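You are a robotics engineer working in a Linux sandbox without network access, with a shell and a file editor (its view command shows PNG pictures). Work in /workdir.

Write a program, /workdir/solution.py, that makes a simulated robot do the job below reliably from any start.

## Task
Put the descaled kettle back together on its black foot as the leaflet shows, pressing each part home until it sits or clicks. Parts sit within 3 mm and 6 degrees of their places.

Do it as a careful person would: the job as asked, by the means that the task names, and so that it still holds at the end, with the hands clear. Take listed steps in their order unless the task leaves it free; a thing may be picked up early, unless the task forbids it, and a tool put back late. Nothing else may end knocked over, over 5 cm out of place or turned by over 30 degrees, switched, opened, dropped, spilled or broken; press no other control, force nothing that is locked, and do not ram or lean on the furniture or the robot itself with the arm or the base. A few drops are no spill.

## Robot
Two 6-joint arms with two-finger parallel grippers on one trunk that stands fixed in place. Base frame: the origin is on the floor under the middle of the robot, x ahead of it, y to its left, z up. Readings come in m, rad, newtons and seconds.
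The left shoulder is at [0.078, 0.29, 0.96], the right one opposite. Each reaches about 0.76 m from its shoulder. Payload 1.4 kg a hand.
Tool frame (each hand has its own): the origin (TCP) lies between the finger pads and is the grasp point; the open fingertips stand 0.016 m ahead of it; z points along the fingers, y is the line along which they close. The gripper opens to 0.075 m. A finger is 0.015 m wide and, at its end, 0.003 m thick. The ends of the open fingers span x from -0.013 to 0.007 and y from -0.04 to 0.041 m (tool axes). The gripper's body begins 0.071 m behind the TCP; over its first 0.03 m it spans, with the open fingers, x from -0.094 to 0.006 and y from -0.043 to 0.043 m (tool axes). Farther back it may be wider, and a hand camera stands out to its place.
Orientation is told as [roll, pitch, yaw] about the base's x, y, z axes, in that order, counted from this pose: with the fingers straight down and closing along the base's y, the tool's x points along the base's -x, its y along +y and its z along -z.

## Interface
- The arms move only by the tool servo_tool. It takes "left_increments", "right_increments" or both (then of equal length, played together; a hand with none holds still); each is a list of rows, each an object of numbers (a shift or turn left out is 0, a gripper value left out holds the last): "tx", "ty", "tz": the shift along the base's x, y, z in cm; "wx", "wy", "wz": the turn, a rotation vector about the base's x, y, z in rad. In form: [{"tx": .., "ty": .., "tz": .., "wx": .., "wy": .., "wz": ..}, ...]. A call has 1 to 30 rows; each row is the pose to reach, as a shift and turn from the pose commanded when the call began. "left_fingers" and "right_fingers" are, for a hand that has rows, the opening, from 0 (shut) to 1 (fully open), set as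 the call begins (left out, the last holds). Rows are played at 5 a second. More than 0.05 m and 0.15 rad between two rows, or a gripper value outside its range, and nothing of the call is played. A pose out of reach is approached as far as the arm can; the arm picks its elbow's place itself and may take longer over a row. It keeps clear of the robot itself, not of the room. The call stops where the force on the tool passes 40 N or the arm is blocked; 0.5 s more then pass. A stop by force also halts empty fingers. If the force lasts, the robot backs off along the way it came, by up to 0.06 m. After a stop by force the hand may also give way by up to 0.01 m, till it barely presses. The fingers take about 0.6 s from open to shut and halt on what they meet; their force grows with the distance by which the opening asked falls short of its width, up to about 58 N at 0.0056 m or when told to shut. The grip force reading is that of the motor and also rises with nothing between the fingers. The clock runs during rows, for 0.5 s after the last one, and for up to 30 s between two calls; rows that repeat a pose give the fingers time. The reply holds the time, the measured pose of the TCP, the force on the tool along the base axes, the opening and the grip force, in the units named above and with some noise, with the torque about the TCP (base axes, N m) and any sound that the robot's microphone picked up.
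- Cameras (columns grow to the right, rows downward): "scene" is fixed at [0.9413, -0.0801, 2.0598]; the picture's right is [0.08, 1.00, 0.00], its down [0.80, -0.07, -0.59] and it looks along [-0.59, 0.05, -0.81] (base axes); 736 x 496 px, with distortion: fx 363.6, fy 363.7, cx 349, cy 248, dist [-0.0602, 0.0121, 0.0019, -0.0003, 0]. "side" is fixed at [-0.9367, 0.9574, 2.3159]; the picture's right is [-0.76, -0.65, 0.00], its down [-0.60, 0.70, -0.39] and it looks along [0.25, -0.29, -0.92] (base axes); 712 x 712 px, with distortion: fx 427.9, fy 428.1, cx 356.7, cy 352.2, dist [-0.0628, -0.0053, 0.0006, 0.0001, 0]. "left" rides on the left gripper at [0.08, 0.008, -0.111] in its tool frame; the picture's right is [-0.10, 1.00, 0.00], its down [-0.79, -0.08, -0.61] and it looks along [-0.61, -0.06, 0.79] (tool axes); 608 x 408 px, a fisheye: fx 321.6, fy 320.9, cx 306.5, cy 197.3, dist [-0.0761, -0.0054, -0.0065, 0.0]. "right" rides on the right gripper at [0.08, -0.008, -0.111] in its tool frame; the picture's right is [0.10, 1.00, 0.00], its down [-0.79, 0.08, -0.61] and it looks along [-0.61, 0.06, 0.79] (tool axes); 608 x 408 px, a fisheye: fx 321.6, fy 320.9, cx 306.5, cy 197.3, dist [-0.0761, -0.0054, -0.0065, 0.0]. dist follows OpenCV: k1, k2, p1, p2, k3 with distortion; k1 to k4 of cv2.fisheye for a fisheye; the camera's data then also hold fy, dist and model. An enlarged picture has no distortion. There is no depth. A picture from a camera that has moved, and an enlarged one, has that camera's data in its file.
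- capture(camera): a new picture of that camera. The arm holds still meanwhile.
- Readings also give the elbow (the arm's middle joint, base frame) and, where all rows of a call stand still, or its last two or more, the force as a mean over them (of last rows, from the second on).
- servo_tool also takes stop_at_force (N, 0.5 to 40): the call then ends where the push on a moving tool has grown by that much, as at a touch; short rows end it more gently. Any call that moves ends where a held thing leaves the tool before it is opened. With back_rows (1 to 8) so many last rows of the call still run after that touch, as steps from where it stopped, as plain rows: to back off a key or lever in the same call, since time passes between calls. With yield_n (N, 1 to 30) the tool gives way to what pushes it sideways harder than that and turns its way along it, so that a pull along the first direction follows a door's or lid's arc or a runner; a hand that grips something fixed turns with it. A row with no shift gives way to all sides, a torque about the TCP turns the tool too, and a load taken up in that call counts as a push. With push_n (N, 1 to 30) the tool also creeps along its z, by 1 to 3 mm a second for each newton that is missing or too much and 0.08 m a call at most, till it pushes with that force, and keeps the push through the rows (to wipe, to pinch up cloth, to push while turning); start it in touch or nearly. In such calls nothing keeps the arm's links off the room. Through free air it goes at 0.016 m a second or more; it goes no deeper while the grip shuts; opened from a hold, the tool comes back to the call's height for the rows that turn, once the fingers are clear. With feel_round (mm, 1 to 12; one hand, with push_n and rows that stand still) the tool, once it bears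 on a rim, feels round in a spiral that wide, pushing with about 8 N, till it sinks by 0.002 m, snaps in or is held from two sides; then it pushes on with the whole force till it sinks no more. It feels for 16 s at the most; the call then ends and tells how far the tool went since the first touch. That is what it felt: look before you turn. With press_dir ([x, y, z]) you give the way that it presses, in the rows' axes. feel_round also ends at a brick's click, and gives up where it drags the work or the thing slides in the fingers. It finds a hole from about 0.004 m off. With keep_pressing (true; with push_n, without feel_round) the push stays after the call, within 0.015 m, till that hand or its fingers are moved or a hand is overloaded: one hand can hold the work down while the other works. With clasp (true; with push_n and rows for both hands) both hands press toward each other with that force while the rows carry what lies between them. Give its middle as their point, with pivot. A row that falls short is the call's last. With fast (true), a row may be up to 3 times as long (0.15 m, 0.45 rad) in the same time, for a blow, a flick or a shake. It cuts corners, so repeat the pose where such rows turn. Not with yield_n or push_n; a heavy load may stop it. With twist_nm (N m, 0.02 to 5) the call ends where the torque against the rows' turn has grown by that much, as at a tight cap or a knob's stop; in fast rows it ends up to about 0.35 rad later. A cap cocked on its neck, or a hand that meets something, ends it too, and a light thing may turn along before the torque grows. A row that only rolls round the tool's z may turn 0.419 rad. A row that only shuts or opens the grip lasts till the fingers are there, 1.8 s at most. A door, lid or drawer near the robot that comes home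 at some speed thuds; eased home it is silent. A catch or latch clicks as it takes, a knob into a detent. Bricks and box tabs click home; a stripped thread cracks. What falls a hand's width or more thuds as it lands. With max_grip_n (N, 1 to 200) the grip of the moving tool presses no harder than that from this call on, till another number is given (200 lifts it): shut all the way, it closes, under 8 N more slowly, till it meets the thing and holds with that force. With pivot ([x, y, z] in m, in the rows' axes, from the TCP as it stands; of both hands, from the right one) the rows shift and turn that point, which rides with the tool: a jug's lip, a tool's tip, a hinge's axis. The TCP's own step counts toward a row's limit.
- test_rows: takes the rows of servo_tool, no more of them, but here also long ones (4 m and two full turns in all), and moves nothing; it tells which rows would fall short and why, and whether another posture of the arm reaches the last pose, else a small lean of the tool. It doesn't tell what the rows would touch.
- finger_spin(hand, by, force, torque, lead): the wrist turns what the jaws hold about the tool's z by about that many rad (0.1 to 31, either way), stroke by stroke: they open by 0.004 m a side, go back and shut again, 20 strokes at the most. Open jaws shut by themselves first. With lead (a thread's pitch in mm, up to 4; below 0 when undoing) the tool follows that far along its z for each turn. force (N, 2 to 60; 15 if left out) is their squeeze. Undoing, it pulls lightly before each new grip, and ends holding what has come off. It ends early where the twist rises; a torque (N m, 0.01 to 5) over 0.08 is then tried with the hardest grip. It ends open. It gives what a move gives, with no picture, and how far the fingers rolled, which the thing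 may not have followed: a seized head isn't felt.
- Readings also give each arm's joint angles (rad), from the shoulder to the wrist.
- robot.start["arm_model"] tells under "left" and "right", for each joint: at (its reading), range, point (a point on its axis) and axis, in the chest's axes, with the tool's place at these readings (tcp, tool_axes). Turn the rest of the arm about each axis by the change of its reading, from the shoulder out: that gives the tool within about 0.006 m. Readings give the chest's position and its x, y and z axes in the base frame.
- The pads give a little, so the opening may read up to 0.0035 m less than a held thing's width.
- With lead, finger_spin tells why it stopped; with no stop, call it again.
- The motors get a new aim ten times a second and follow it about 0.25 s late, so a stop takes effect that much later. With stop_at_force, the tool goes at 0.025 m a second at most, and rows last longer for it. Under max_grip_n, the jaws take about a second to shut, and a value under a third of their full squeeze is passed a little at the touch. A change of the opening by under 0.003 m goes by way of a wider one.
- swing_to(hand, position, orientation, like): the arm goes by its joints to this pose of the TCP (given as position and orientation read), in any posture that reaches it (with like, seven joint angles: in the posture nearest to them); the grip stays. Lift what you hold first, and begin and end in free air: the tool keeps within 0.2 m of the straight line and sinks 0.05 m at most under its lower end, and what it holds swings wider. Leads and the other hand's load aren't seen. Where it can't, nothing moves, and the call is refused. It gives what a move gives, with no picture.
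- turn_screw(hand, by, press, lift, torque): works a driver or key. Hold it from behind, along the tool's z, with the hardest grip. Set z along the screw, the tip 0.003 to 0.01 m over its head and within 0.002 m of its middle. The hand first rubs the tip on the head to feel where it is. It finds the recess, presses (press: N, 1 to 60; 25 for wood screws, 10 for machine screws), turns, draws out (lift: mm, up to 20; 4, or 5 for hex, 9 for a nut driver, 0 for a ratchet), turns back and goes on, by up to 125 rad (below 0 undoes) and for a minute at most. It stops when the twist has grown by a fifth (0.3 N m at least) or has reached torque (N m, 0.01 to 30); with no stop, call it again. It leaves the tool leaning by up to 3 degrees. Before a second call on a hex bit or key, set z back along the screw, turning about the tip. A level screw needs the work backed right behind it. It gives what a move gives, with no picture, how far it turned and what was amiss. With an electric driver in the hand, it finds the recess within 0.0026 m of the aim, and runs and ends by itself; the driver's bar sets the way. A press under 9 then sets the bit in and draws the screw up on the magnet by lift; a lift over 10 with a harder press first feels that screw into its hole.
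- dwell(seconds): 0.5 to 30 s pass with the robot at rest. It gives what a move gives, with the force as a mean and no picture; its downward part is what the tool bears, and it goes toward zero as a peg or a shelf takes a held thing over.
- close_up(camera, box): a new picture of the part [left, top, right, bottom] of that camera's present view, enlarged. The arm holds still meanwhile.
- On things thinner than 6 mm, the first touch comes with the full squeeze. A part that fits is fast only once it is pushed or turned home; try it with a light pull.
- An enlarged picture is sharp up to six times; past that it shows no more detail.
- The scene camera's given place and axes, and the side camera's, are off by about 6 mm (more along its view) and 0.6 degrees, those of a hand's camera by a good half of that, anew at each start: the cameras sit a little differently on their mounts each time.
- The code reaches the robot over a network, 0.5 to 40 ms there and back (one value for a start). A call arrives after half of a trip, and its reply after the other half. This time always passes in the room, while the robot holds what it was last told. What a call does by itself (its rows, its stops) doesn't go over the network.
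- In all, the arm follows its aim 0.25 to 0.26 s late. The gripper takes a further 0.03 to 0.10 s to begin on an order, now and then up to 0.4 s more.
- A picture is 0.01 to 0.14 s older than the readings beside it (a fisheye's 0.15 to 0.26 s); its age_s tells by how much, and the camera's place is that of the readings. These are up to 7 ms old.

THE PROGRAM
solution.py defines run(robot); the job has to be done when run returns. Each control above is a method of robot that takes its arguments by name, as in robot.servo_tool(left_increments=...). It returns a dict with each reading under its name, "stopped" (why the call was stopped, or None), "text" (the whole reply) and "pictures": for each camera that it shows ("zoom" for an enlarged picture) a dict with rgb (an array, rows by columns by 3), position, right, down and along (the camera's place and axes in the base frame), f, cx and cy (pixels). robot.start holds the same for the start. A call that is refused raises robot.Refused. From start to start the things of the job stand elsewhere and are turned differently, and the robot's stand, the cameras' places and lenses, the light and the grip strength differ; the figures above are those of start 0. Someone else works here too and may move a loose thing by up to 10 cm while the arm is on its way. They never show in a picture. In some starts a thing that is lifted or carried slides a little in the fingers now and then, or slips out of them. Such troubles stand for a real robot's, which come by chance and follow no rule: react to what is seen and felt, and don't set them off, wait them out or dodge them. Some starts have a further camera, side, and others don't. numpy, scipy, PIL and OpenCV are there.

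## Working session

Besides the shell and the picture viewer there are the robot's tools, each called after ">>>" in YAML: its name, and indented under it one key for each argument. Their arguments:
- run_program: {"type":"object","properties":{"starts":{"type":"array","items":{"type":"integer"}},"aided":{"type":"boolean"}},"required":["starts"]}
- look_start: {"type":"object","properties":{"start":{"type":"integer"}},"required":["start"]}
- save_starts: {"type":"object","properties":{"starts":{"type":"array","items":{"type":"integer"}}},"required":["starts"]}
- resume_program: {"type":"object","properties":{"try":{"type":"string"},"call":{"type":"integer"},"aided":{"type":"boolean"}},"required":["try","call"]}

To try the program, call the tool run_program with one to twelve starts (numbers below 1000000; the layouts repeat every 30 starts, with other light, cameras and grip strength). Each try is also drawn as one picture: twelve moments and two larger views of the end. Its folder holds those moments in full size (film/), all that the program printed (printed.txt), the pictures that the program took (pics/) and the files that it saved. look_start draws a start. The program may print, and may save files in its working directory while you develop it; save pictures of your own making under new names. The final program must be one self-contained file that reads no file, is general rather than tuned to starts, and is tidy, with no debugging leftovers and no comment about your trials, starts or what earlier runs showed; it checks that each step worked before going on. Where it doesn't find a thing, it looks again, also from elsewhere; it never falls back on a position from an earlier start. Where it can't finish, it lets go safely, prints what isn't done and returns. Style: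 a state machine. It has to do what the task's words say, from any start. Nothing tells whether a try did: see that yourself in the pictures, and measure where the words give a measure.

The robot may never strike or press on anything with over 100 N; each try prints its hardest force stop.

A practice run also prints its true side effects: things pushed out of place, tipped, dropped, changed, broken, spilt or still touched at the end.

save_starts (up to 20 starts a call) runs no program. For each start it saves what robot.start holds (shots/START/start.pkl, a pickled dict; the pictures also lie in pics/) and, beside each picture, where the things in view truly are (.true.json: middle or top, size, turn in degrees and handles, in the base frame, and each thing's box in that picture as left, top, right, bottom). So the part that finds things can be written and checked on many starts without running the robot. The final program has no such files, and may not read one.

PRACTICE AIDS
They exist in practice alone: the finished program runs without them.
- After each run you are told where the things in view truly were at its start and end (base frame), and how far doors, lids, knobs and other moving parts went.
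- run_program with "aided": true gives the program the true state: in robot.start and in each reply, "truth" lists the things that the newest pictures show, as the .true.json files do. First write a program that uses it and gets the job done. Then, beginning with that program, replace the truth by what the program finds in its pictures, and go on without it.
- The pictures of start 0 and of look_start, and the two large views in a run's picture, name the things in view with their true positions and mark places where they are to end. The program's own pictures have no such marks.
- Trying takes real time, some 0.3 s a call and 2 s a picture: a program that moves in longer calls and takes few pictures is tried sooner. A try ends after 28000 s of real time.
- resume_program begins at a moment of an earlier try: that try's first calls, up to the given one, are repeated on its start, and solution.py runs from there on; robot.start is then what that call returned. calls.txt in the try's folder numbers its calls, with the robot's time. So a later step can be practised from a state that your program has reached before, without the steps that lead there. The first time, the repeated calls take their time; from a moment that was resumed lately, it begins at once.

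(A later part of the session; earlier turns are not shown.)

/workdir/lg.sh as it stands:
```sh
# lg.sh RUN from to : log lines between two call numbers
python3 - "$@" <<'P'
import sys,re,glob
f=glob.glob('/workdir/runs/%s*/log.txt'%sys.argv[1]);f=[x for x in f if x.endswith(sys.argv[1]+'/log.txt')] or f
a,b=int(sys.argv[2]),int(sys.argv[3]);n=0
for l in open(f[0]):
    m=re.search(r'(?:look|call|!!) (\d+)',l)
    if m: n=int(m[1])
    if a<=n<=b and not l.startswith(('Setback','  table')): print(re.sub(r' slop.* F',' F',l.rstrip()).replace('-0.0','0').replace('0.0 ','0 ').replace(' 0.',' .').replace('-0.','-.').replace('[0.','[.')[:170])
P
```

```bash
cd /workdir && cat src/m_skills.py
```

```text
# ------------------------------------------------------------------ skills

def route_to(bench, arm, q, width=None):
    riders = [hand_balls(arm.width if width is None else width)]
    riders += [load_balls(body.shape, inv(arm.tool.T) @ body.T) for body in bench.known if arm.tool in body.line()]
    return Room(bench, arm).route(q, np.vstack(riders))


def travel(bench, arm, q, width=None):
    """Take an arm, with what it holds, to a posture by a free way."""
    corners = route_to(bench, arm, q, width)
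    if corners is None:
        raise Awkward(f"there is no free way for the {arm.name} arm")
    arm.sweep(corners, width)


def reach(bench, arm, T, width=None):
    travel(bench, arm, arm.within_limits(arm.solve(T)[0]), width)


def park(bench, arm):
    if norm(arm.q - arm.parked) > 0.15:
        travel(bench, arm, arm.parked)


def take_vantage(bench, worker, tools, part, T):
    """Bring the other hand to where it sees a part well; tells whether it got there."""
    helper = bench.other(worker)
    for q in itertools.islice(vantages(bench, worker, tools, part, T), 4):
        corners = route_to(bench, helper, q, WIDEST)
        if corners:
            helper.sweep(corners, WIDEST)
            return True
    return False


def check_grip(arm):
    if arm.held and arm.width < EMPTY:
        raise Lost(arm.held)


def push_at(bench, point, force):
    """A push down on a point of the kettle; beyond the foot's edge it leans inward, so as not to tip the kettle."""
    out = (point - bench.foot.T[:3, 3]) * (1, 1, 0)
    return -force * (EZ + unit(out) * np.interp(norm(out), (0.057, 0.085), (0, 0.2)))


class Watch:
    """Both hands' view of a part and of the kettle while the part is put in."""

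    def __init__(self, bench, arm, part):
        self.bench, self.arm, self.part = bench, arm, part
        self.arms, self.support, self.snaps = [arm], np.full(2, 0.8), bench.heard("snap")

    def call_helper(self, tools, T):
        if take_vantage(self.bench, self.arm, tools, self.part, T):
            self.arms = [self.arm, self.bench.other(self.arm)]

    def _jolted(self, mm):
        return {self.bench.foot: (self.bench.foot.local, doubt((mm, mm, 0.3), (0.1, 0.1, mm)))}

    def _long_shots(self, look, loosened):
        for guess in look.realignments(self.part.host.line(), [self.part] * bool(self.arm.held) + self.arm.fingers):
            yield self._jolted(8) | loosened | guess
        for slip in look.slips(self.part) if self.arm.held else ():
            yield self._jolted(3) | slip

    def _mind_heading(self, look, before):
        """Only its spur shows which way the filled foot faces: go by it only when it matters, and then try each heading."""
        foot, T = self.bench.foot, self.bench.foot.local

        def worth(turn):
            foot.local = T @ upright(yaw=turn)
            matches = [Match(picture, foot, self.bench.screens, 0.8 * MM) for picture in look.pictures]
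            length, found = np.sum([match.support(beyond=0.06) for match in matches], axis=0)
            return max(found - 0.3 * length, 0) - 35 * bool(turn)

        if self.part.kind.turns == Kind.ROUND:
            foot.local = T @ upright(yaw=before - heading(T))
        elif self.part.kind.turns == 1 and self.arm.held:
            foot.local = T @ upright(yaw=max(np.linspace(-8, 8, 33) * DEG, key=worth))

    def see(self, unrest):
        """Measure the part against its seat; the unrest is how far (mm) things may well have moved since last seen."""
        bench, part, foot, hosts = self.bench, self.part, self.bench.foot, self.part.host.line()
        check_grip(self.arm)
        seat, facing = Frame(part.goal, shape=part.shape), heading(foot.T)
        look = Look(bench, self.arms, np.vstack([around(part, 0.012), around(seat, 0.012), around(part.host, 0.01)]))
        foot.covariance = foot.covariance + doubt((unrest, unrest, 0.02), (0.01, 0.01, unrest))
        for host in hosts[:-1]:
            host.local, host.covariance = blend(host.seat_near(), host.local, 0.6), doubt(0.35, (0.3, 0.3, 1))
        if self.arm.held:
            part.covariance = part.covariance + slide_doubt(part, 0.3, 0.6)
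            guesses = [{part: (part.local, slide_doubt(part, 4, 8))}]
        else:
            guesses = [{part: (part.local, doubt(5, 8))}, {part: (part.seat_near(), doubt((0.5, 0.5, 1), 1.5))}]
            part.local = blend(shifted(part.seat_near(), EZ * part.miss()[0][2]), part.local, 0.5)
            part.covariance = doubt((0.6, 0.6, 2), (1.5, 1.5, 2.5))
        look.fit([part] + hosts, [part] + hosts, [self._jolted(3) | guess for guess in guesses])
        support = np.array([look.least_verdict([part]), look.least_verdict(hosts)])
        if (support < 0.8 * self.support).any():
            look.consider(self._long_shots(look, guesses[-1]))
            support = np.array([look.least_verdict([part]), look.least_verdict(hosts)])
        self.support = support
        if part.host is foot:
            self._mind_heading(look, facing)
        if support[1] < 0.85 * Look.SEEN:
            raise Lost(foot)
        if look.verdict(part) < Look.SEEN and not part.seated:
            raise Lost(part)


class Handling:
    """One part's move by one arm: take it up, then set it down or fit it."""

    GRIP = 35
    PUSHES = (3, 6)

    def __init__(self, bench, part, move):
        self.bench, self.part, self.move, self.arm = bench, part, move, move.arm
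        self.hold, self.watch, self.verdict = move.grasp.tool, Watch(bench, move.arm, part), 1.0

    def _tool_for(self, T, height=0.0):
        return shifted(T @ inv(self.part.local), EZ * height)

    def _see_around(self):
        """A wide look, which places the hand among the boards and the other parts."""
        bench, part = self.bench, self.part
        look = Look(bench, [self.arm])
        others = [body for body in bench.lying if body is not part and norm(body.middle - part.middle) < 0.2]
        part.covariance = into(part.T, doubt((2, 2, 0.7), (2, 2, 3)))
        before = part.T
        look.fit([part] + others + bench.boards, [part], [{part: (before, into(before, doubt((8, 8, 1), (3, 3, 15))))}])
        if look.verdict(part) < Survey.SURE:
            look.consider(look.shoves(part, [part], 0.1))
            look.consider(look.tumbles(part))
        if look.verdict(part) < 0.45:
            part.local = before if norm(gap(before, part.T)[0]) > 0.012 else part.T
            self._see_lying(np.interp(look.verdict(part), (0.2, 0.35), (0.45, Look.SEEN)))
        part.local = part.kind.nearest(part.T, before)

    def _see_lying(self, needed=Look.SEEN):
        part, before = self.part, self.part.T
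        look = Look(self.bench, [self.arm], around(part, 0.012))
        part.covariance = into(before, doubt((1, 1, 0.5), (0.6, 0.6, 2)))
        look.fit([part], [part])
        if look.verdict(part) < Survey.SURE:
            look.consider([{part: (part.local, doubt(4, 12))}] + look.tumbles(part))
        self.verdict = look.verdict(part)
        if self.verdict < needed:
            part.local = before
            raise Lost(part)
        part.local = part.kind.nearest(part.T, before)
        return look

    def _see_held(self):
        part = self.part
        check_grip(self.arm)
        look = Look(self.bench, [self.arm], around(part, 0.014))
        look.fit([part], [part], [{part: (part.local, slide_doubt(part, 4, 8))}])
        if look.verdict(part) < max(0.9 * self.verdict, 0.45):
            look.consider(look.slips(part))
        self.verdict = look.verdict(part)
        if self.verdict < Look.SEEN:
            raise Lost(part)

    def _check_place(self, tool, mm, degrees):
        """Make sure that the part still lies much as it did when a tool pose was chosen for it."""
        shift, turn = gap(tool, self.part.T @ self.hold)
        if norm(shift) > mm * MM or norm(turn) > degrees * DEG:
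            raise Setback(f"the {self.part.name} lies otherwise than was thought")

    def take(self):
        arm, part, stop = self.arm, self.part, self.move.source
        part.hang(None, stop.part)
        part.pushed = False
        park(self.bench, self.bench.other(arm))
        reach(self.bench, arm, shifted(stop.tool, stop.way_off), stop.opening)
        self._see_around()
        if len(part.kind.twins) == 1:
            settle_twins(self._see_lying().pictures, part, self.bench.screens)
        self._check_place(stop.tool, 7, 12)
        arm.settle(shifted(part.T @ self.hold, 0.8 * stop.way_off), (1.2, 3, 1.5, 1.5))
        planned = part.T @ self.hold
        arm.glide(planned, 6 * MM)
        try:
            self._see_lying()
            self._check_place(planned, 5, 9)
            arm.settle(part.T @ self.hold, (0.9, 0.9, 1.5, 1.5))
            arm.set_fingers(0.0, max_grip_n=self.GRIP)
            arm.set_fingers(None)
            if arm.width < EMPTY or abs(arm.width + MM - self.move.grasp.width) > 3 * MM:
                raise Lost(part)
        except Setback:
            self._let_go(stop)
            raise
        part.local = nudged(np.eye(4), offset(arm.tool.T, part.T @ self.hold) * (1, 0, 1, 0, 1, 0)) @ inv(self.hold)
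        part.parent, part.covariance, arm.held = arm.tool, slide_doubt(part, 1, 2.5), part
        arm.lag.forget(1)
        arm.glide(shifted(arm.tool.T, EZ * stop.rise), 8 * MM)
        self._see_held()
        if self._has_slid and self._bite < 4.5 * MM and part.kind.name not in HOLDERS:
            self._put_back(stop)
            raise Setback(f"the {part.name} has slid to the fingers' very ends")
        self._check_hold()

    @property
    def _has_slid(self):
        shift, turn = gap(self.hold, inv(self.part.local))
        return norm(shift) > 4 * MM or norm(turn) > 9 * DEG

    @property
    def _bite(self):
        """How deep the held part lies between the fingers."""
        skin = carry(self.part.local, self.part.shape.skin)
        between = (np.abs(skin[:, :2]) < (4 * MM, self.arm.width / 2 + 2 * MM)).all(1)
        return (FINGERTIP[2] - skin[between, 2]).max(initial=0)

    def _put_back(self, stop):
        arm, part = self.arm, self.part
        lift = self.bench.lift_of(part.shape, part.T) - self.bench.lift_of(part.shape, stop.part)
        arm.bear(shifted(arm.tool.T, -EZ * lift), np.zeros(3), PINCH)
        part.hang(None)
        self._let_go(stop)
        self._see_around()

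    def _check_hold(self):
        """Make sure that the part is still held much as the move was planned."""
        if self._has_slid:
            raise Setback(f"the {self.part.name} has slid in the fingers")

    def _let_go(self, stop):
        self.arm.held = None
        self.arm.set_fingers(stop.opening)
        self.arm.glide(shifted(self.arm.tool.T, stop.way_off), 8 * MM)

    def set_down(self):
        arm, part, stop = self.arm, self.part, self.move.target
        reach(self.bench, arm, self._tool_for(stop.part, stop.rise))
        self._see_held()
        self._check_hold()
        arm.settle(self._tool_for(stop.part, 6 * MM), (2, 2, 1, 3))
        arm.bear(self._tool_for(stop.part, -MM), -EZ, carry(part.local, part.kind.centre))
        if part.T[2, 3] > stop.part[2, 3] + MM:
            arm.relax()
        part.hang(None, self.bench.rest_of(part.kind, part.T, 42))
        self._let_go(stop)
        self._see_around()

    def _over_seat(self, height):
        return self._tool_for(self.part.goal_near(self.move.target.tool @ self.part.local), height)

    def _see(self, unrest):
        self.watch.see(unrest)
        self._check_hold()

    def bring(self):
        arm, part, stop, kind = self.arm, self.part, self.move.target, self.part.kind
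        reach(self.bench, arm, self._over_seat(kind.approach))
        tools = [self._over_seat(kind.approach - 0.01), arm.tool.T, stop.tool, shifted(stop.tool, stop.way_off)]
        self.watch.call_helper(tools, tools[0] @ part.local)
        self._see(1.5)

    def _line_up(self, aside):
        arm, part, kind = self.arm, self.part, self.part.kind
        for _ in range(4):
            arm.settle(shifted(self._over_seat(kind.entry + 3.5 * MM), aside), (0.4, 1.3, kind.askew / 2, 0.4), part.local[:3, 3])
            self._see(0.3)
            shift, turn = part.miss()
            if norm((shift - aside)[:2]) < 0.6 * MM and norm(turn / (kind.askew, kind.askew, 1.2)) < DEG:
                break

    @property
    def _inside(self):
        return self.part.entered or self.bench.clicked(self.part)

    def _enter(self, lowest):
        """Lower the part gently into its seat; where it lands on the rim, sway it, then try a little to each side."""
        arm, part = self.arm, self.part
        inward = math.atan2(*(arm.chain.points[0] - part.goal[:3, 3])[1::-1])
        asides = spokes(inward + np.arange(-1, 6) * 0.8 * math.pi) * np.array([0, 0.7, 0.9, 0.9, 1.1, 1.1, 1.5])[:, None] * MM
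        for aside in asides[:None if len(self.watch.arms) > 1 else 3]:
            self._line_up(aside)
            arm.bear(shifted(self._over_seat(max(part.kind.entry - 7.5 * MM, lowest)), aside), np.zeros(3), part.local[:3, 3])
            self.watch.see(0.6)
            if not self._inside and part.within(part.kind.entry + 2 * MM, 4 * MM, 5):
                arm.sway(shifted(self._over_seat(part.miss()[0][2] - 1.5 * MM), aside), part.local[:3, 3])
                self.watch.see(1)
            if self._inside:
                return
            arm.withdraw(EZ * (part.kind.entry + 4 * MM - part.miss()[0][2]))
            self._see(1)
            if Room(self.bench, arm).clearance(arm.solve(self._over_seat(part.kind.inside - MM))[0], hand_balls(arm.width)) < MM:
                break
        raise Awkward(f"the {part.name} does not go in")

    def put_in(self):
        """Bring the part into its seat, push it lightly if the hand can follow it that far, and let go.

        A part on another with a catch is let go before it clicks, as a click in the hand may jerk that catch open.
        """
        bench, arm, part, stop = self.bench, self.arm, self.part, self.move.target
        drop = part.kind.approach - stop.rise
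        lowest = drop if drop > 5 * MM else 2.5 * MM if part.kind.catch and part.host.kind.catch else 0.0
        try:
            self._enter(lowest)
        except Setback:
            if not bench.clicked(part):
                arm.withdraw(EZ * max(part.kind.approach - part.miss()[0][2], MM))
                raise
        to_go = part.miss()[0][2] - lowest
        for force in [1.2 * (to_go > 2.5 * MM)] * bool(to_go > MM or lowest == drop) if lowest else self.PUSHES:
            if not bench.clicked(part):
                arm.bear(self._over_seat(lowest), push_at(bench, part.goal[:3, 3], force), part.local[:3, 3])
            part.pushed = not lowest
        arm.relax()
        height = 0.0 if bench.clicked(part) else max(part.miss()[0][2], 0)
        part.hang(part.host, shifted(part.goal_near(part.T), EZ * height))
        self._let_go(stop)


FINGERTIP = np.array([0, 0, 16.5]) * MM
HOVER = 0.022


def fingertip_poses(spot, leans, bearing=0.0):
    """Tool poses, upright or at some leans (degrees) to eight sides from a bearing, that put the shut fingertips on a spot."""
    tilts = [np.zeros(3)] + [way * lean * DEG for lean in leans for way in spokes(np.arange(8) * math.pi / 4)]
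    turns = rot(EZ * bearing) @ [rot(tilt) @ rot(EZ * yaw) @ FINGERS_DOWN for tilt in tilts for yaw in np.arange(0, 360, 15) * DEG]
    return np.array([pose(R, spot - R @ FINGERTIP) for R in turns])


def pokes(bench, arm, spot, partner, shunned=np.zeros(3)):
    """Tool poses and postures in which an arm can press on a spot, best first; the hand keeps back from one side."""
    tools = fingertip_poses(spot, (12, 25))
    joints, margins = arm.solve(shifted(tools, EZ * 6 * MM))
    room = Room(bench, arm, partner=[partner])
    costs = 0.4 * np.linalg.norm(joints - arm.q, axis=1) + 24 * (1 + tools[:, 2, 2]) + 2 * np.exp(-margins / 0.15)
    for i in np.argsort(costs + 40 * (carry_each(tools, ROUGH_HAND[:, :3]) @ shunned).max(1)):
        if margins[i] > 0.07 and room.clearance(joints[i], hand_balls(0.0)) > 3 * MM:
            yield tools[i], joints[i]


def hover(bench, arm, T):
    """Bring the shut fingers over a place where they are to press."""
    above = shifted(T, EZ * HOVER)
    if route_to(bench, arm, arm.solve(above)[0], 0.0) is None:
        park(bench, bench.other(arm))
    reach(bench, arm, above, 0.0)


def lowest_edge(T):
    """From the middle of the shut fingertips to where they first meet a level top."""
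    return -T[:3, :3] @ (np.clip(T[2, :3] / 0.1, -1, 1) * (5.5, 2.4, 0) * MM)


def push_down(arm, T, depth, force):
    arm.settle(shifted(T, EZ * 4 * MM), (1, 2, 2, 3), FINGERTIP)
    arm.bear(shifted(T, -EZ * depth), force, FINGERTIP)


@contextmanager
def steadied(bench, spot):
    """Hold the kettle's other side down, if a push on a spot would tip it; gives the arms that are free to push."""
    out = (spot - bench.foot.T[:3, 3]) * (1, 1, 0)
    worker, helper = sorted(bench.arms, key=lambda arm: -arm.side * out[1])
    if norm(out) > 0.06:
        top = [part for part in bench.parts if part.seated and part.kind.name in ("jug", "lid")][-1]
        rest = min(carry(top.T, top.kind.spots), key=lambda rest: rest @ (unit(out) - 0.2 * helper.side * EY))
        for T, q in itertools.islice(pokes(bench, helper, rest, worker.parked, unit(out)), 6):
            if any(pokes(bench, worker, spot, q)):
                relative = inv(top.T) @ T
                hover(bench, helper, T)
                Look(bench, [helper], around(top, 0.012)).fit(top.line(), [bench.foot])
                try:
                    push_down(helper, top.T @ relative, 0.0, -8 * EZ)
                    yield [worker]
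                finally:
                    helper.withdraw(EZ * HOVER)
                return
    yield bench.arms


class Pressing:
    """Presses a part that stands in its seat home, no harder than it takes."""

    # The push (N) for a part with no catch, how later pushes grow, and the most that the kettle bears unsteadied.
    PLAIN, MORE, LIGHT = 7, np.array([0, 2.5, 5.5, 9]), 6.6

    def __init__(self, bench, part, watch=None):
        self.bench, self.part, self.watch = bench, part, watch
        self.snaps = watch.snaps if watch else bench.heard("snap")

    def _see(self):
        part = self.part
        self.watch.see(1.5)
        if part.kind.catch and self.sits:
            part.local = blend(part.seat_near(), part.local, 0.2)
        if not part.entered:
            raise Setback(f"the {part.name} is not in its seat")

    @property
    def sits(self):
        if self.part.kind.catch:
            return self.bench.clicked(self.part)
        return self.part.pushed and self.part.within(MM, 2 * MM, 3.5)

    def _poke(self, arms, spot, force):
        """Press with the shut fingertips; tells whether they could reach the spot."""
        bench, part = self.bench, self.part
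        point = carry(part.T, spot)
        for arm in sorted(arms, key=lambda arm: norm(arm.tool.T[:3, 3] - point)):
            other = bench.other(arm)
            for T, _ in pokes(bench, arm, point, other.parked if other in arms else other.q):
                if not self.watch or arm.width > EMPTY or arm.distance(arm.q, arm.solve(shifted(T, EZ * HOVER))[0]) > 8 * MM:
                    hover(bench, arm, T)
                    self.watch = Watch(bench, arm, part)
                    self._see()
                T = shifted(T, carry(part.T, spot) - point - lowest_edge(T) * (len(part.kind.spots) == 1))
                push = push_at(bench, point, force) if other in arms else -force * EZ
                push_down(arm, T, np.clip(part.miss()[0][2], 0, 0.02), push)
                arm.withdraw(EZ * (T[2, 3] + HOVER - arm.tool.T[2, 3]))
                return True
        return False

    def _pinch(self, force):
        """Push a part that others cover by holding it lightly at its sides."""
        bench, part = self.bench, self.part
        rooms = [Room(bench, arm, [body for body in bench.lying if body is not part], [bench.other(arm).parked])
                 for arm in bench.arms]
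        station = Station(rooms, part.kind, part.kind.variants(part.T), 0.0, Planner.TAKING)
        move = best_move(station, station, 20)
        if not move:
            raise Setback(f"no finger can reach the {part.name}")
        arm, hold, stop = move.arm, inv(part.T) @ move.source.tool, move.source
        park(bench, bench.other(arm))
        reach(bench, arm, shifted(stop.tool, stop.way_off), stop.opening)
        self.watch = Watch(bench, arm, part)
        for share in (0.8, 0):
            self._see()
            arm.settle(shifted(part.T @ hold, share * stop.way_off), (0.9, 1.5, 1.5, 1.5))
        arm.set_fingers(0.0, max_grip_n=12)
        arm.set_fingers(None)
        arm.bear(shifted(arm.tool.T, -EZ * MM), push_at(bench, part.middle, force), PINCH)
        arm.relax()
        arm.set_fingers(stop.opening)
        arm.glide(shifted(arm.tool.T, stop.way_off), 8 * MM)

    def _press(self, arms, force):
        """Press where the part stands highest and, if need be, lowest; tells whether that is enough.

        After a click, it is more likely another catch that is open.
        """
        part, clicked = self.part, self.bench.heard("snap") > self.snaps
        spots = sorted(part.kind.spots, key=lambda spot: -carry(part.T, spot)[2])
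        for order in (spots, spots[::-1])[:len(spots)]:
            if not any(self._poke(arms, spot, force) for spot in order):
                self._pinch(min(force, self.LIGHT))
            part.pushed = True
            self._see()
            if self.sits:
                return True
        return clicked

    def run(self, rounds=None):
        if self.watch:
            self._see()
        forces = (self.part.kind.catch or self.PLAIN) + self.MORE[:rounds]
        light, firm = forces[forces < self.LIGHT], forces[forces > self.LIGHT]
        if not (self.watch and self.sits) and not any(self._press(self.bench.arms, force) for force in light) and len(firm):
            with steadied(self.bench, carry(self.part.T, self.part.kind.spots[0])) as arms:
                any(self._press(arms, force) for force in firm)


class Nudging:
    """Shoves or draws a part that no grasp can take, with shut fingertips, toward where it lies freer and in easier reach."""

    # How far behind an edge the fingertips come down, and how much (N) they lean on a part that they draw.
    RUN_UPS, LEAN = np.array([8, 11, 15, 20, 27]) * MM, 1.5

    def __init__(self, bench, part):
        self.bench, self.part = bench, part
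        self.skin, self.centre = carry(part.T, part.shape.skin), carry(part.T, part.kind.centre)
        others = [body for body in bench.lying if body is not part]
        self.rooms = {arm: [Room(bench, arm, bodies, [bench.other(arm).parked]) for bodies in (others + [part], others)]
                      for arm in bench.arms}

    def _shifts(self):
        """Arms and the shifts that the part has room for, the most useful first."""
        bench, skin, choices = self.bench, self.skin[::4], []
        least_inside = min(bench.in_zone(skin, 0.01).mean() + 0.1, 1)
        for arm, (_, room) in self.rooms.items():
            out = (self.centre - arm.chain.points[0]) * (1, 1, 0)
            for way in spokes(math.atan2(out[1], out[0]) + np.arange(18) * math.pi / 9):
                moved = skin + np.outer(np.arange(11) * 0.01, way)[:, None]
                free = np.minimum(room.coarse.query(moved, distance_upper_bound=0.03)[0].min(1), 0.03)
                for cm in (4, 7, 10)[:3 if norm(out) > 0.55 else 1]:
                    if (bench.in_zone(moved[cm], 0.01).mean() >= least_inside and free[:cm + 1].min() >= min(free[0], 6 * MM)
                            and bench.ground(moved[cm]).max() <= bench.ground(skin).max()):
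                        shift, under_stand = way * cm / 100, max(0.3 - moved[cm, :, 0].mean(), 0)
                        choices.append((abs(norm(out + shift) - 0.38) + 2 * (under_stand - free[cm]), arm, shift))
        return [choice[1:] for choice in sorted(choices, key=lambda choice: choice[0])]

    def _edges(self, way):
        """Points on the steps in the part's top that face against a way, in lanes near its centre."""
        across = np.cross(EZ, way)
        for aside in np.array([0, 0.25, -0.25]) * self.part.shape.radius:
            lane = self.skin[np.abs((self.skin - self.centre) @ across - aside) < 4 * MM]
            along, found = (lane - self.centre) @ way, -np.inf
            for place in np.arange(along.min(initial=0), along.max(initial=0), MM):
                foot = (self.centre + way * place + across * aside) * (1, 1, 0)
                ground = self.bench.ground(foot, 0.015)
                floor, top = (lane[np.abs(along - place - side) < 5 * MM, 2].max(initial=ground) for side in (-5 * MM, 5 * MM))
                face = self.skin[np.linalg.norm((self.skin - foot)[:, :2], axis=1) < 0.014] @ across
                if top > floor + 5 * MM and place > found + 0.012 and np.ptp(face) > 0.0115:
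                    found = place
                    yield from [foot + EZ * z for z in sorted({floor + 4.5 * MM, max(floor + 4.5 * MM, top - 8 * MM)})]

    def _strokes(self, arm, shift):
        """Tool poses from which an arm can make a shift, each with its whole stroke; upright ones first."""
        (room, bare), way, hand = self.rooms[arm], unit(shift), hand_balls(0.0)
        turns = fingertip_poses(np.zeros(3), (20, 35, 44, 50, 56), math.atan2(*(self.centre - arm.chain.points[0])[1::-1]))
        for edge, run_up in itertools.product(self._edges(way), self.RUN_UPS):
            tools, stroke = shifted(turns, edge - way * run_up), shift + way * (run_up - 5 * MM)
            joints, margins = arm.solve(np.array([shifted(tools, stroke * share) for share in np.linspace(0, 1, 9)]))
            chosen = np.flatnonzero(margins.min(0) > 0.06)
            for i in chosen[room.clearance(joints[0, chosen], hand) > MM] if len(chosen) else ():
                if bare.clearance(joints[:, i], hand).min() > 1.5 * MM:
                    yield tools[i], stroke

    def _make(self, arm, start, stroke):
        bench, part, before = self.bench, self.part, self.part.T
        look = Look(bench, [arm])
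        part.covariance = into(before, doubt((3, 3, 0.7), (2, 2, 3)))
        look.fit([part] + bench.boards + self.rooms[arm][1].bodies, [part])
        drift = carry(part.T, part.kind.centre) - self.centre
        if look.verdict(part) < Look.SEEN or norm(drift) > 0.012:
            raise Lost(part)
        start = shifted(start, drift)
        arm.settle(shifted(start, EZ * 0.6 * HOVER), (2, 4, 3, 3), FINGERTIP)
        arm.settle(start, (2, 1, 3, 3), FINGERTIP)
        push = -EZ * self.LEAN * (start[:3, 2] @ unit(stroke) < -0.4)
        path = arm.line_to(shifted(start, stroke), 6 * MM)
        arm.follow(path, leads=np.array([arm.lead(q, push, FINGERTIP) for q in path]))
        part.local = shifted(part.T, stroke - unit(stroke) * 0.01)
        arm.withdraw(EZ * 0.04 - unit(stroke) * 2 * MM)

    def run(self):
        for arm, shift in self._shifts():
            for start, stroke in itertools.islice(self._strokes(arm, shift), 3):
                park(self.bench, self.bench.other(arm))
                corners = route_to(self.bench, arm, arm.displaced(arm.solve(start)[0], EZ * HOVER), 0.0)
                if corners:
                    arm.sweep(corners, 0.0)
                    return self._make(arm, start, stroke)
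        raise Missing(f"the {self.part.name} can be neither taken nor shoved")


def unload(bench, arm):
    """Put down, by feel, a part that may hang anyhow in the fingers."""
    part, move = arm.held, Planner(bench, arm.held).aside().move
    if move:
        T = move.target.tool
    else:
        spots = np.array(list(itertools.product(np.arange(0.3, 0.5, 0.02), arm.side * np.arange(0.1, 0.5, 0.02), [0.0])))
        spots = spots[bench.in_zone(spots, part.shape.radius + 0.02)]
        spot = spots[cKDTree(Room(bench, arm).coarse.data[:, :2]).query(spots[:, :2])[0].argmax()]
        T = pose(FINGERS_DOWN, spot + EZ * (bench.ground(spot) + FINGERTIP[2] + 3 * MM))
    hang = np.linalg.norm(carry(part.local, part.shape.skin), axis=1).max()
    lowest, highest = TABLE_TOP + hang + 0.02, TABLE_TOP + hang + 0.19
    for q, height in ((arm.q, highest), (arm.solve(T)[0], highest), (arm.solve(T)[0], lowest)):
        travel(bench, arm, arm.displaced(q, EZ * max(height - arm.pose_at(q)[2, 3], 0.01)))
    arm.touch_down(T)
    part.hang(None)
    arm.held = None
    arm.set_fingers(arm.width + 0.012)
    arm.withdraw(-0.04 * arm.tool.T[:3, 2])
```

```bash
cd /workdir && grep -n "thermostat" -A14 src/f_parts.py | head -80; grep -n "class Grasp" -A45 src/*.py | cut -d- -f3- | head -90; sh lg.sh 039_start22 1 400 | grep -n -B6 -A3 "not where" | cut -c1-200
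```

```text
26:def thermostat_shape():
27-    return Shape(0.8).rod("yellow", 9.5, 8, 18, bevels=(0, 1)).lathe("steel", [(0, 0), (6.5, 0), (7.5, 1.5), (7.5, 8)]).finish()
28-
29-
30-def plate_shape():
31-    coil = spokes(np.arange(13) * math.pi / 6)[:, :2] * 3.5 + (29, 5.8)
32-    shape = Shape(2).rod("steel", 51.5, 0, 2.4).lathe("copper", coil, smooth=True)
33-    shape.step = 1.2
34-    return shape.lathe("steel", [(9, 2.4), (9, 25), (8, 26), (0, 26)]).finish()
35-
36-
37-def seal_shape():
38-    return Shape(1.6).lathe("red", [(46.5, 0), (51.5, 0), (51.5, 16.7), (50.7, 18), (46.5, 18), (46.5, 0)]).finish()
39-
40-
--
111:HOLDERS = {"cap": (-125, 95, 8.5, 8.5, 7), "lens": (-125, 25, 7.7, 7.7, 7), "near thermostat": (-125, -40, 12, 12, 7),
112:           "far thermostat": (-65, -40, 12, 12, 7), "switch": (-60, 25, 9.5, 10.5, 8), "filter": (-50, 100, 21.5, 6.5, 14),
113-           "pipe": (25, 100, 10, 10, 18), "gauge": (5, 40, 11, 11, 20), "handle": (110, 77, 16, 13.5, 36)}
114-
115-
116-def board_shape(holders=()):
117-    length, width, top = BOARD
118-    shape = Shape(5).box("wood", (-length, length), (-width, width), (0, top))
119-    shape.step = 1.6
120-    for x, y, a, b, height in holders:
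121-        shape.box("wood", (x - a, x + a), (y - b, y + b), (top, top + height))
122-        shape.patch("hole", (x - a + 4, x + a - 4), (y - b + 4, y + b - 4), top + height)
123-    return shape.finish()
124-
125-
126-Pinch = namedtuple("Pinch", "point axis width penalty", defaults=[0.0])
--
243:        "thermostat": Kind(thermostat_shape(), "yellow", round_, 8,
244-                           [Pinch((0, 0, 15.5), EX, 19), Pinch((0, 0, 12.5), EX, 19, 0.3), Pinch((0, 0, 4), EX, 15, 0.5)],
245-                           [(0, 0, 18)], pads=Kind.PADS[:6], catch=7),
246-        "plate": Kind(plate_shape(), "copper", round_, 10, [Pinch((0, 0, 18), EX, 18)], [(0, 0, 26)], steepest=60, weight=1.2),
247-        "seal": Kind(seal_shape(), "red", round_, 7, [Pinch((49, 0, 14), EX, 5)], circle(49, 18), steepest=50,
248-                     reversible=True),
249-        "jug": Kind(jug_shape(), "steel", 1, 11,
250-                    [Pinch(out * 56.2 + EZ * 116, out, 4) for out in spokes(np.r_[45:136:15, -135:-44:15] * DEG)],
251-                    circle(56.2, 125), steepest=50, pads=deep, weight=2, approach=31, twins=headings, askew=0.8, catch=8),
252-        "pipe": Kind(pipe_shape(), "cream", round_, 26,
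253-                     [Pinch((0, 0, 65), EX, 11), Pinch((0, 0, 50), EX, 11, 0.5), Pinch((0, 0, 35), EX, 11, 0.5)],
254-                     [(0, 0, 70)], drops=(0, 8, 15), approach=91, reversible=True),
255-        "filter": Kind(filter_shape(), "cream", 1, 36,
256-                       [Pinch((0, 0, 45), EY, 34), Pinch((0, 0, 25), EY, 34, 0.5), Pinch((11, 0, 45), EY, 4, 0.5),
257-                        Pinch((0, 10, 25), EZ, 50, 1), Pinch((0, -10, 25), EZ, 50, 1),
--
291:    ("first thermostat", "thermostat", "control block", (0, 14, 6)),
292:    ("second thermostat", "thermostat", "control block", (0, -14, 6)),
293-    ("heating plate", "plate", "foot", (0, 0, 37)),
294-    ("seal ring", "seal", "foot", (0, 0, 39.8)),
295-    ("jug", "jug", "foot", (0, 0, 36.6)),
296-    ("steam pipe", "pipe", "jug", (38, 0, 44)),
297-    ("limescale filter", "filter", "jug", (-44, 0, 62)),
298-    ("water gauge", "gauge", "jug", (0, -70, 18)),
299-    ("handle", "handle", "jug", (95, 0, 4)),
300-    ("switch block", "switch", "handle", (-10, 0, 110)),
301-    ("rocker cap", "cap", "switch block", (9, 0, 13)),
302-    ("pilot lens", "lens", "switch block", (-13, 0, 13)),
303-    ("lid", "lid", "jug", (0, 0, 117.2)),
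304-    ("knob", "knob", "lid", (0, 0, 16)),
305-]
306-
27-== CHOOSE rocker cap  call 95  t 238 cpu 76 MB 313
28-rocker cap r2.7[27/7 44/7] pinch [. . 2.] pad [-3.5  .  12. ] from [ .33 03  .76] to [.29 .19 .76] rise 22 call 97
29-  look 99 g0/3 .74 .73 .53 .00 free d [-.3 .2 .1] [0 -.3 -1.1] F 1.3
30-  look 100 g0/2 .76 free d [-.5 -.1 .0] [-.1 .2 -1.1] F 1.3
31-  look 103 g0/2 .69 free d [0 0 -.1] [.3 .4 .0] F .5
32-  grip 17.8 force 32
33:!! 107 the rocker cap is not where it was thought to be < take take
34-== RECOVER rocker cap  call 107  t 266 cpu 87 MB 313
35-  look 112 g0/2 .56 .33 .44 .00 free d [0 0 .0] [0 0 .0] F .8
36-  look 112 g0/2 .67 free d [0 -1.9 -.1] [.1 0 2.2] F .8
```

```bash
cd /workdir && sed -n 126,324p src/f_parts.py
```

```text
Pinch = namedtuple("Pinch", "point axis width penalty", defaults=[0.0])
Grasp = namedtuple("Grasp", "tool point width penalty")


class Kind:
    """What is known of a sort of part.

    turns: how many turns about its z look alike; entry: mm from first touch to its seat;
    pinches: where it can be held; spots: where it can be pressed; drops: mm above its seat
    at which it may be let go to slide home; paint: the colour that gives it away; twins: turns
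    (degrees) after which only details tell it from what it was; askew: the tilt (degrees) that it goes in with;
    catch: about what push (N) makes it click, if it does; narrow: narrow sides on which it may also stand.
    """

    ROUND = 24
    PADS = (((0, 11), 0.5), ((-1, 7), 0.1), ((-2, 2), 0.0), ((-6, 7), 0.8), ((2.5, 12), 1.1), ((-3.5, 12), 1.0),
            ((0, 13.7), 1.6), ((4.2, 13.7), 2.4))

    def __init__(self, shape, paint, turns, entry, pinches, spots, drops=(0, 2, 4), steepest=180, pads=PADS, usual=np.s_[:1],
                 weight=0.2, approach=0, reversible=False, twins=(), askew=1.2, catch=0, narrow=()):
        self.shape, self.paint, self.turns, self.entry, self.askew, self.catch = shape, paint, turns, entry * MM, askew, catch
        self.weight, self.centre, self.approach = weight, shape.skin.mean(0), max(approach, entry + 12) * MM
        self.inside = max(0.7 * entry, entry - 4) * MM
        self.spots, self.drops = np.array(spots, float) * MM, np.array(drops) * MM
        self.spins = np.array([upright(yaw=2 * math.pi * k / turns) for k in range(turns)])
        self.flips = [np.eye(4)] + [turned(np.eye(4), EX * math.pi, shape.middle)] * reversible
        self.twins = [turned(np.eye(4), np.multiply(twin, DEG), shape.middle * EZ) for twin in twins]
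        self._take_grasps([grasp for pinch in pinches for grasp in self._grasps(pinch, steepest, pads)])
        self.tree, self.girth = cKDTree(shape.skin), np.median(np.ptp(shape.skin, axis=0)) / 2
        self.rests, self.small = self._rests(narrow), shape.radius < 0.03
        self.name, self.usual_rests = None, self.rests[usual]
        angles = [self._tipping_angle(rest) / DEG for rest in self.rests]
        self.steady_rests = [(rest, (20 / angle) ** 2) for rest, angle in zip(self.rests, angles)
                             if angle > (8.5 if np.abs(rest[2, :3]).max() > 0.99 else 12 if abs(rest[2, 2]) < 0.02 else 13.5)]

    def _grasps(self, pinch, steepest, pads):
        for side in (1, -1)[:1 if self.turns > 1 and not any(pinch.point[:2]) and not pinch.axis[2] else 2]:
            for lean in (np.add.outer((-180, -90, 0, 90), (10, 20, 27, 33, 38, 45, 52, 57, 63, 70, 80, 90))).ravel():
                y = side * pinch.axis
                z = rot(y * lean * DEG) @ (EX if pinch.axis[2] else -EZ)
                R = np.array([np.cross(y, z), y, z]).T
                for (across, ahead), penalty in pads if abs(lean) <= steepest else ():
                    point = np.multiply(pinch.point, MM)
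                    yield Grasp(pose(R, point - R @ (across, 0, ahead) * MM), point, pinch.width * MM, pinch.penalty + penalty)

    def yaws(self, rest, step):
        """The headings, some degrees apart, in which a rest looks different."""
        return np.arange(0, 360 / (self.turns if abs(rest[2, 2]) > 0.99 else 1), step) * DEG

    def variants(self, T):
        """The poses that look like T; a round part's first one has its x level."""
        if self.turns == self.ROUND and abs(T[2, 2]) < 0.999:
            T = T @ upright(yaw=math.atan2(-T[2, 0], T[2, 1]))
        return np.concatenate([T @ flip @ self.spins for flip in self.flips])

    def nearest(self, T, other):
        """T, turned about its z so that it looks the same and is nearest to another pose."""
        R = T[:3, :3].T @ other[:3, :3]
        yaw, pitch = math.atan2(R[1, 0] - R[0, 1], R[0, 0] + R[1, 1]), 2 * math.pi / self.turns
        return T @ upright(yaw=yaw if self.turns == self.ROUND else round(yaw / pitch) * pitch)

    def _take_grasps(self, grasps):
        self.grasps = grasps
        self.tools, _, self.widths, self.penalties = map(np.array, zip(*grasps))

    def with_holds(self, spurned, present):
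        """The same kind, with the present grasp if there is one, and wary of grasps like some that have failed."""
        kind = copy.copy(self)
        kind._take_grasps(self.grasps + [present] * bool(present))
        unlike = np.linalg.norm((kind.tools - np.reshape(spurned, (-1, 1, 4, 4))) * (1, 1, 1, 150), axis=(2, 3))
        kind.wariness = 0.4 * np.exp(-unlike ** 2).sum(0)
        kind.penalties += kind.wariness
        return kind

    def tipping_into(self, rest):
        """Poses from which the part tips into a rest by itself: with a side level or, for a small part, leaning a little beyond."""
        for side in (EX, EY, -EX, -EY) if self.turns < self.ROUND else [unit(rest[2, :3] * (1, 1, 0))]:
            nearness = rest[2, :3] @ side
            for up in [side] * int(0.75 < nearness < 0.95) + [unit(side - 0.35 * EZ)] * int(nearness > 0.75 and self.small):
                T = turned(rest, swing(rest[:3, :3] @ up, EZ), carry(rest, self.centre))
                yield shifted(T, -EZ * carry(T, self.shape.skin)[:, 2].min())

    def _tipping_angle(self, rest):
        points = carry(rest, np.vstack([self.shape.skin, self.shape.core])) - carry(rest, self.centre)
        depth = -points[:, 2].min()
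        base = points[points[:, 2] < 0.6 * MM - depth] @ spokes(np.arange(16) * math.pi / 8).T
        return math.atan2(base.max(0).min(), depth)

    def _rests(self, narrow):
        """The ways it can lie on a level top at z = 0, standing first and then the steadiest."""
        shape = self.shape
        points = np.vstack([shape.skin, shape.core + shape.facing * shape.rounding[:, None]])
        planes = ConvexHull(points - self.centre).equations
        planes = planes[np.argsort(-planes[:, 3])]
        downs = []
        for down, height in zip(planes[:, :3], -planes[:, 3]):
            if all((self.spins[:, :3, :3] @ other @ down).max() < 0.95 for other in downs):
                if (planes[:, :3] @ down * height + planes[:, 3]).max() < 1e-6:
                    downs.append(down)
        rotations = [rot(swing(down, -EZ)) for down in sorted([*downs, *narrow], key=lambda down: down[2] > -0.99)]
        return [pose(R, -np.r_[(R @ shape.middle)[:2], (points @ R[2]).min()]) for R in rotations]


def make_kinds():
    def circle(radius, z):
        return spokes((np.arange(6) + 0.5) * math.pi / 3) * radius + EZ * z

    round_, headings = Kind.ROUND, np.outer(range(12, 350, 6), EZ)
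    deep = [((-6, 2), 0.0)]
    firm = [((-2, 2), 0.0), ((-1, 6), 0.0), ((-1, 8), 0.2), ((0, 9.5), 0.7), ((-5, 8), 0.8), ((0, 11), 1.6)]
    kinds = {
        "foot": Kind(foot_shape(), "black", 1, 0,
                     [Pinch(out * 52.7 + EZ * 31, out, 9.5) for out in spokes(np.arange(45, 330, 15) * DEG)],
                     [], steepest=50, pads=(((-1, 9), 0.0),), weight=1.2, twins=headings),
        "block": Kind(block_shape(), "grey", 2, 14,
                      [Pinch((0, y, z), EX, 30, y / 24) for y in (0, 12, 24) for z in (10, 4)] + [Pinch((5, 0, 7), EZ, 14, 1)],
                      [(0, 0, 14)], twins=[180 * EX]),
        "thermostat": Kind(thermostat_shape(), "yellow", round_, 8,
                           [Pinch((0, 0, 15.5), EX, 19), Pinch((0, 0, 12.5), EX, 19, 0.3), Pinch((0, 0, 4), EX, 15, 0.5)],
                           [(0, 0, 18)], pads=Kind.PADS[:6], catch=7),
        "plate": Kind(plate_shape(), "copper", round_, 10, [Pinch((0, 0, 18), EX, 18)], [(0, 0, 26)], steepest=60, weight=1.2),
        "seal": Kind(seal_shape(), "red", round_, 7, [Pinch((49, 0, 14), EX, 5)], circle(49, 18), steepest=50,
                     reversible=True),
        "jug": Kind(jug_shape(), "steel", 1, 11,
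                    [Pinch(out * 56.2 + EZ * 116, out, 4) for out in spokes(np.r_[45:136:15, -135:-44:15] * DEG)],
                    circle(56.2, 125), steepest=50, pads=deep, weight=2, approach=31, twins=headings, askew=0.8, catch=8),
        "pipe": Kind(pipe_shape(), "cream", round_, 26,
                     [Pinch((0, 0, 65), EX, 11), Pinch((0, 0, 50), EX, 11, 0.5), Pinch((0, 0, 35), EX, 11, 0.5)],
                     [(0, 0, 70)], drops=(0, 8, 15), approach=91, reversible=True),
        "filter": Kind(filter_shape(), "cream", 1, 36,
                       [Pinch((0, 0, 45), EY, 34), Pinch((0, 0, 25), EY, 34, 0.5), Pinch((11, 0, 45), EY, 4, 0.5),
                        Pinch((0, 10, 25), EZ, 50, 1), Pinch((0, -10, 25), EZ, 50, 1),
                        Pinch((0, 12, 15), EX, 4, 1), Pinch((0, -12, 15), EX, 4, 1)], [(3, 0, 50)], drops=(0, 12, 22),
                       usual=np.s_[2:5], approach=73),
        "gauge": Kind(gauge_shape(), "blue", round_, 26,
                      [Pinch((0, 0, 88), EX, 13), Pinch((0, 0, 70), EX, 13, 0.5), Pinch((0, 0, 50), EX, 13, 0.5)],
                      [(0, 0, 96)], reversible=True),
        "handle": Kind(handle_shape(), "black", 1, 11,
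                       [Pinch((0, 0, z), axis, width, 0.3) for z in (35, 55, 75) for axis, width in ((EX, 18), (EY, 24))]
                       + [Pinch((-12, 0, 110), EY, 28), Pinch((-12, 0, 110), EX, 46, 0.3)], [(-22, 0, 119)],
                       pads=firm, usual=np.s_[:2], weight=0.6, askew=0.5, catch=4),
        "switch": Kind(switch_shape(), "slate", 1, 9,
                       [Pinch((0, 0, 16.5), EY, 24), Pinch((0, 0, 16.5), EX, 42, 0.4), Pinch((0, 0, 12), EY, 24, 0.3),
                        Pinch((0, 0, 12), EX, 42, 0.5), Pinch((0, 0, 4), EX, 12, 0.5), Pinch((0, 0, 4), EY, 10, 0.5)],
                       [(-2, 0, 21)], twins=[180 * EZ], catch=4, narrow=(EY, -EY, EX, -EX)),
        "cap": Kind(cap_shape(), "red", 2, 8,
                    [Pinch((0, 0, 14.3), EY, 19), Pinch((0, 0, 14.3), EX, 22), Pinch((0, 0, 10), EY, 19, 0.3),
                     Pinch((0, 0, 10), EX, 22, 0.3), Pinch((0, 0, 2), EY, 8, 0.5), Pinch((0, 0, 2), EX, 8, 0.5)],
                    [(0, 0, 17)], twins=[90 * EZ], catch=7, narrow=(EY, EX)),
        "lens": Kind(lens_shape(), "orange", round_, 8, [Pinch((0, 0, 14.3), EX, 12), Pinch((0, 0, 10), EX, 12, 0.3)],
                     [(0, 0, 19)], catch=4),
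        "lid": Kind(lid_shape(), "black", round_, 8, [Pinch((0, 0, 26), EX, 14), Pinch((0, 0, 11), EX, 22, 0.3)],
                    circle(35, 4), steepest=60, weight=0.6, catch=8),
        "knob": Kind(knob_shape(), "black", round_, 14, [Pinch((0, 0, 13), EX, 32), Pinch((0, 0, 6), EX, 32, 0.3)],
                     [(0, 0, 21)], twins=[180 * EX], catch=5),
    }
    for name, kind in kinds.items():
        kind.name = name
    return kinds


# The leaflet's steps: part, its kind, the part that it sits on, and where on that one (mm).
LEAFLET = [
    ("foot", "foot", None, None),
    ("control block", "block", "foot", (0, 0, 11.7)),
    ("first thermostat", "thermostat", "control block", (0, 14, 6)),
    ("second thermostat", "thermostat", "control block", (0, -14, 6)),
    ("heating plate", "plate", "foot", (0, 0, 37)),
    ("seal ring", "seal", "foot", (0, 0, 39.8)),
    ("jug", "jug", "foot", (0, 0, 36.6)),
    ("steam pipe", "pipe", "jug", (38, 0, 44)),
    ("limescale filter", "filter", "jug", (-44, 0, 62)),
    ("water gauge", "gauge", "jug", (0, -70, 18)),
    ("handle", "handle", "jug", (95, 0, 4)),
    ("switch block", "switch", "handle", (-10, 0, 110)),
    ("rocker cap", "cap", "switch block", (9, 0, 13)),
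    ("pilot lens", "lens", "switch block", (-13, 0, 13)),
    ("lid", "lid", "jug", (0, 0, 117.2)),
    ("knob", "knob", "lid", (0, 0, 16)),
]

# Cross-sections of a finger in the tool frame: z, its back (x), and its inner and outer face (y from the jaw).
FINGER = np.array([(16, -6.4, 0, 3), (-11.4, -30.4, 0.4, 7.8), (-48.6, -63.8, 2.1, 23.3)])
FINGER_FRONT = 6


def finger_shape(side):
    sections = [[(x, side * y, min(z, 15.4)) for x in (FINGER_FRONT - 0.6, back + 0.6) for y in (inner + 0.6, outer - 0.6)]
                for z, back, inner, outer in FINGER]
    shape = Shape(1.2).hull("black", sections[0] + sections[1], 0.6).hull("black", sections[1] + sections[2], 0.6)
    shape.step = 6
    shape.box("black", (-90, FINGER_FRONT), (side * 2.1, side * 24), (-68, -50))
    return shape.keep_edges(lambda p, t: (p[:, 2] > 15) | ((np.abs(t[:, 2]) > 0.3) & (p[:, 2] > -48) & (p[:, 0] > -45))).finish()


def palm_shape():
    shape = Shape(4).box("black", (-88, -1), (-43, 43), (-86, -68)).rod("black", 28.5, -230, -86, (-44, 0))
    shape.box("black", (-90, -75), (-43, 43), (-68, -50))
    return shape.keep_edges(lambda p, t: (np.abs(t[:, 2]) > 0.3) & (np.abs(p[:, 2] + 128) < 13)).finish()
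```

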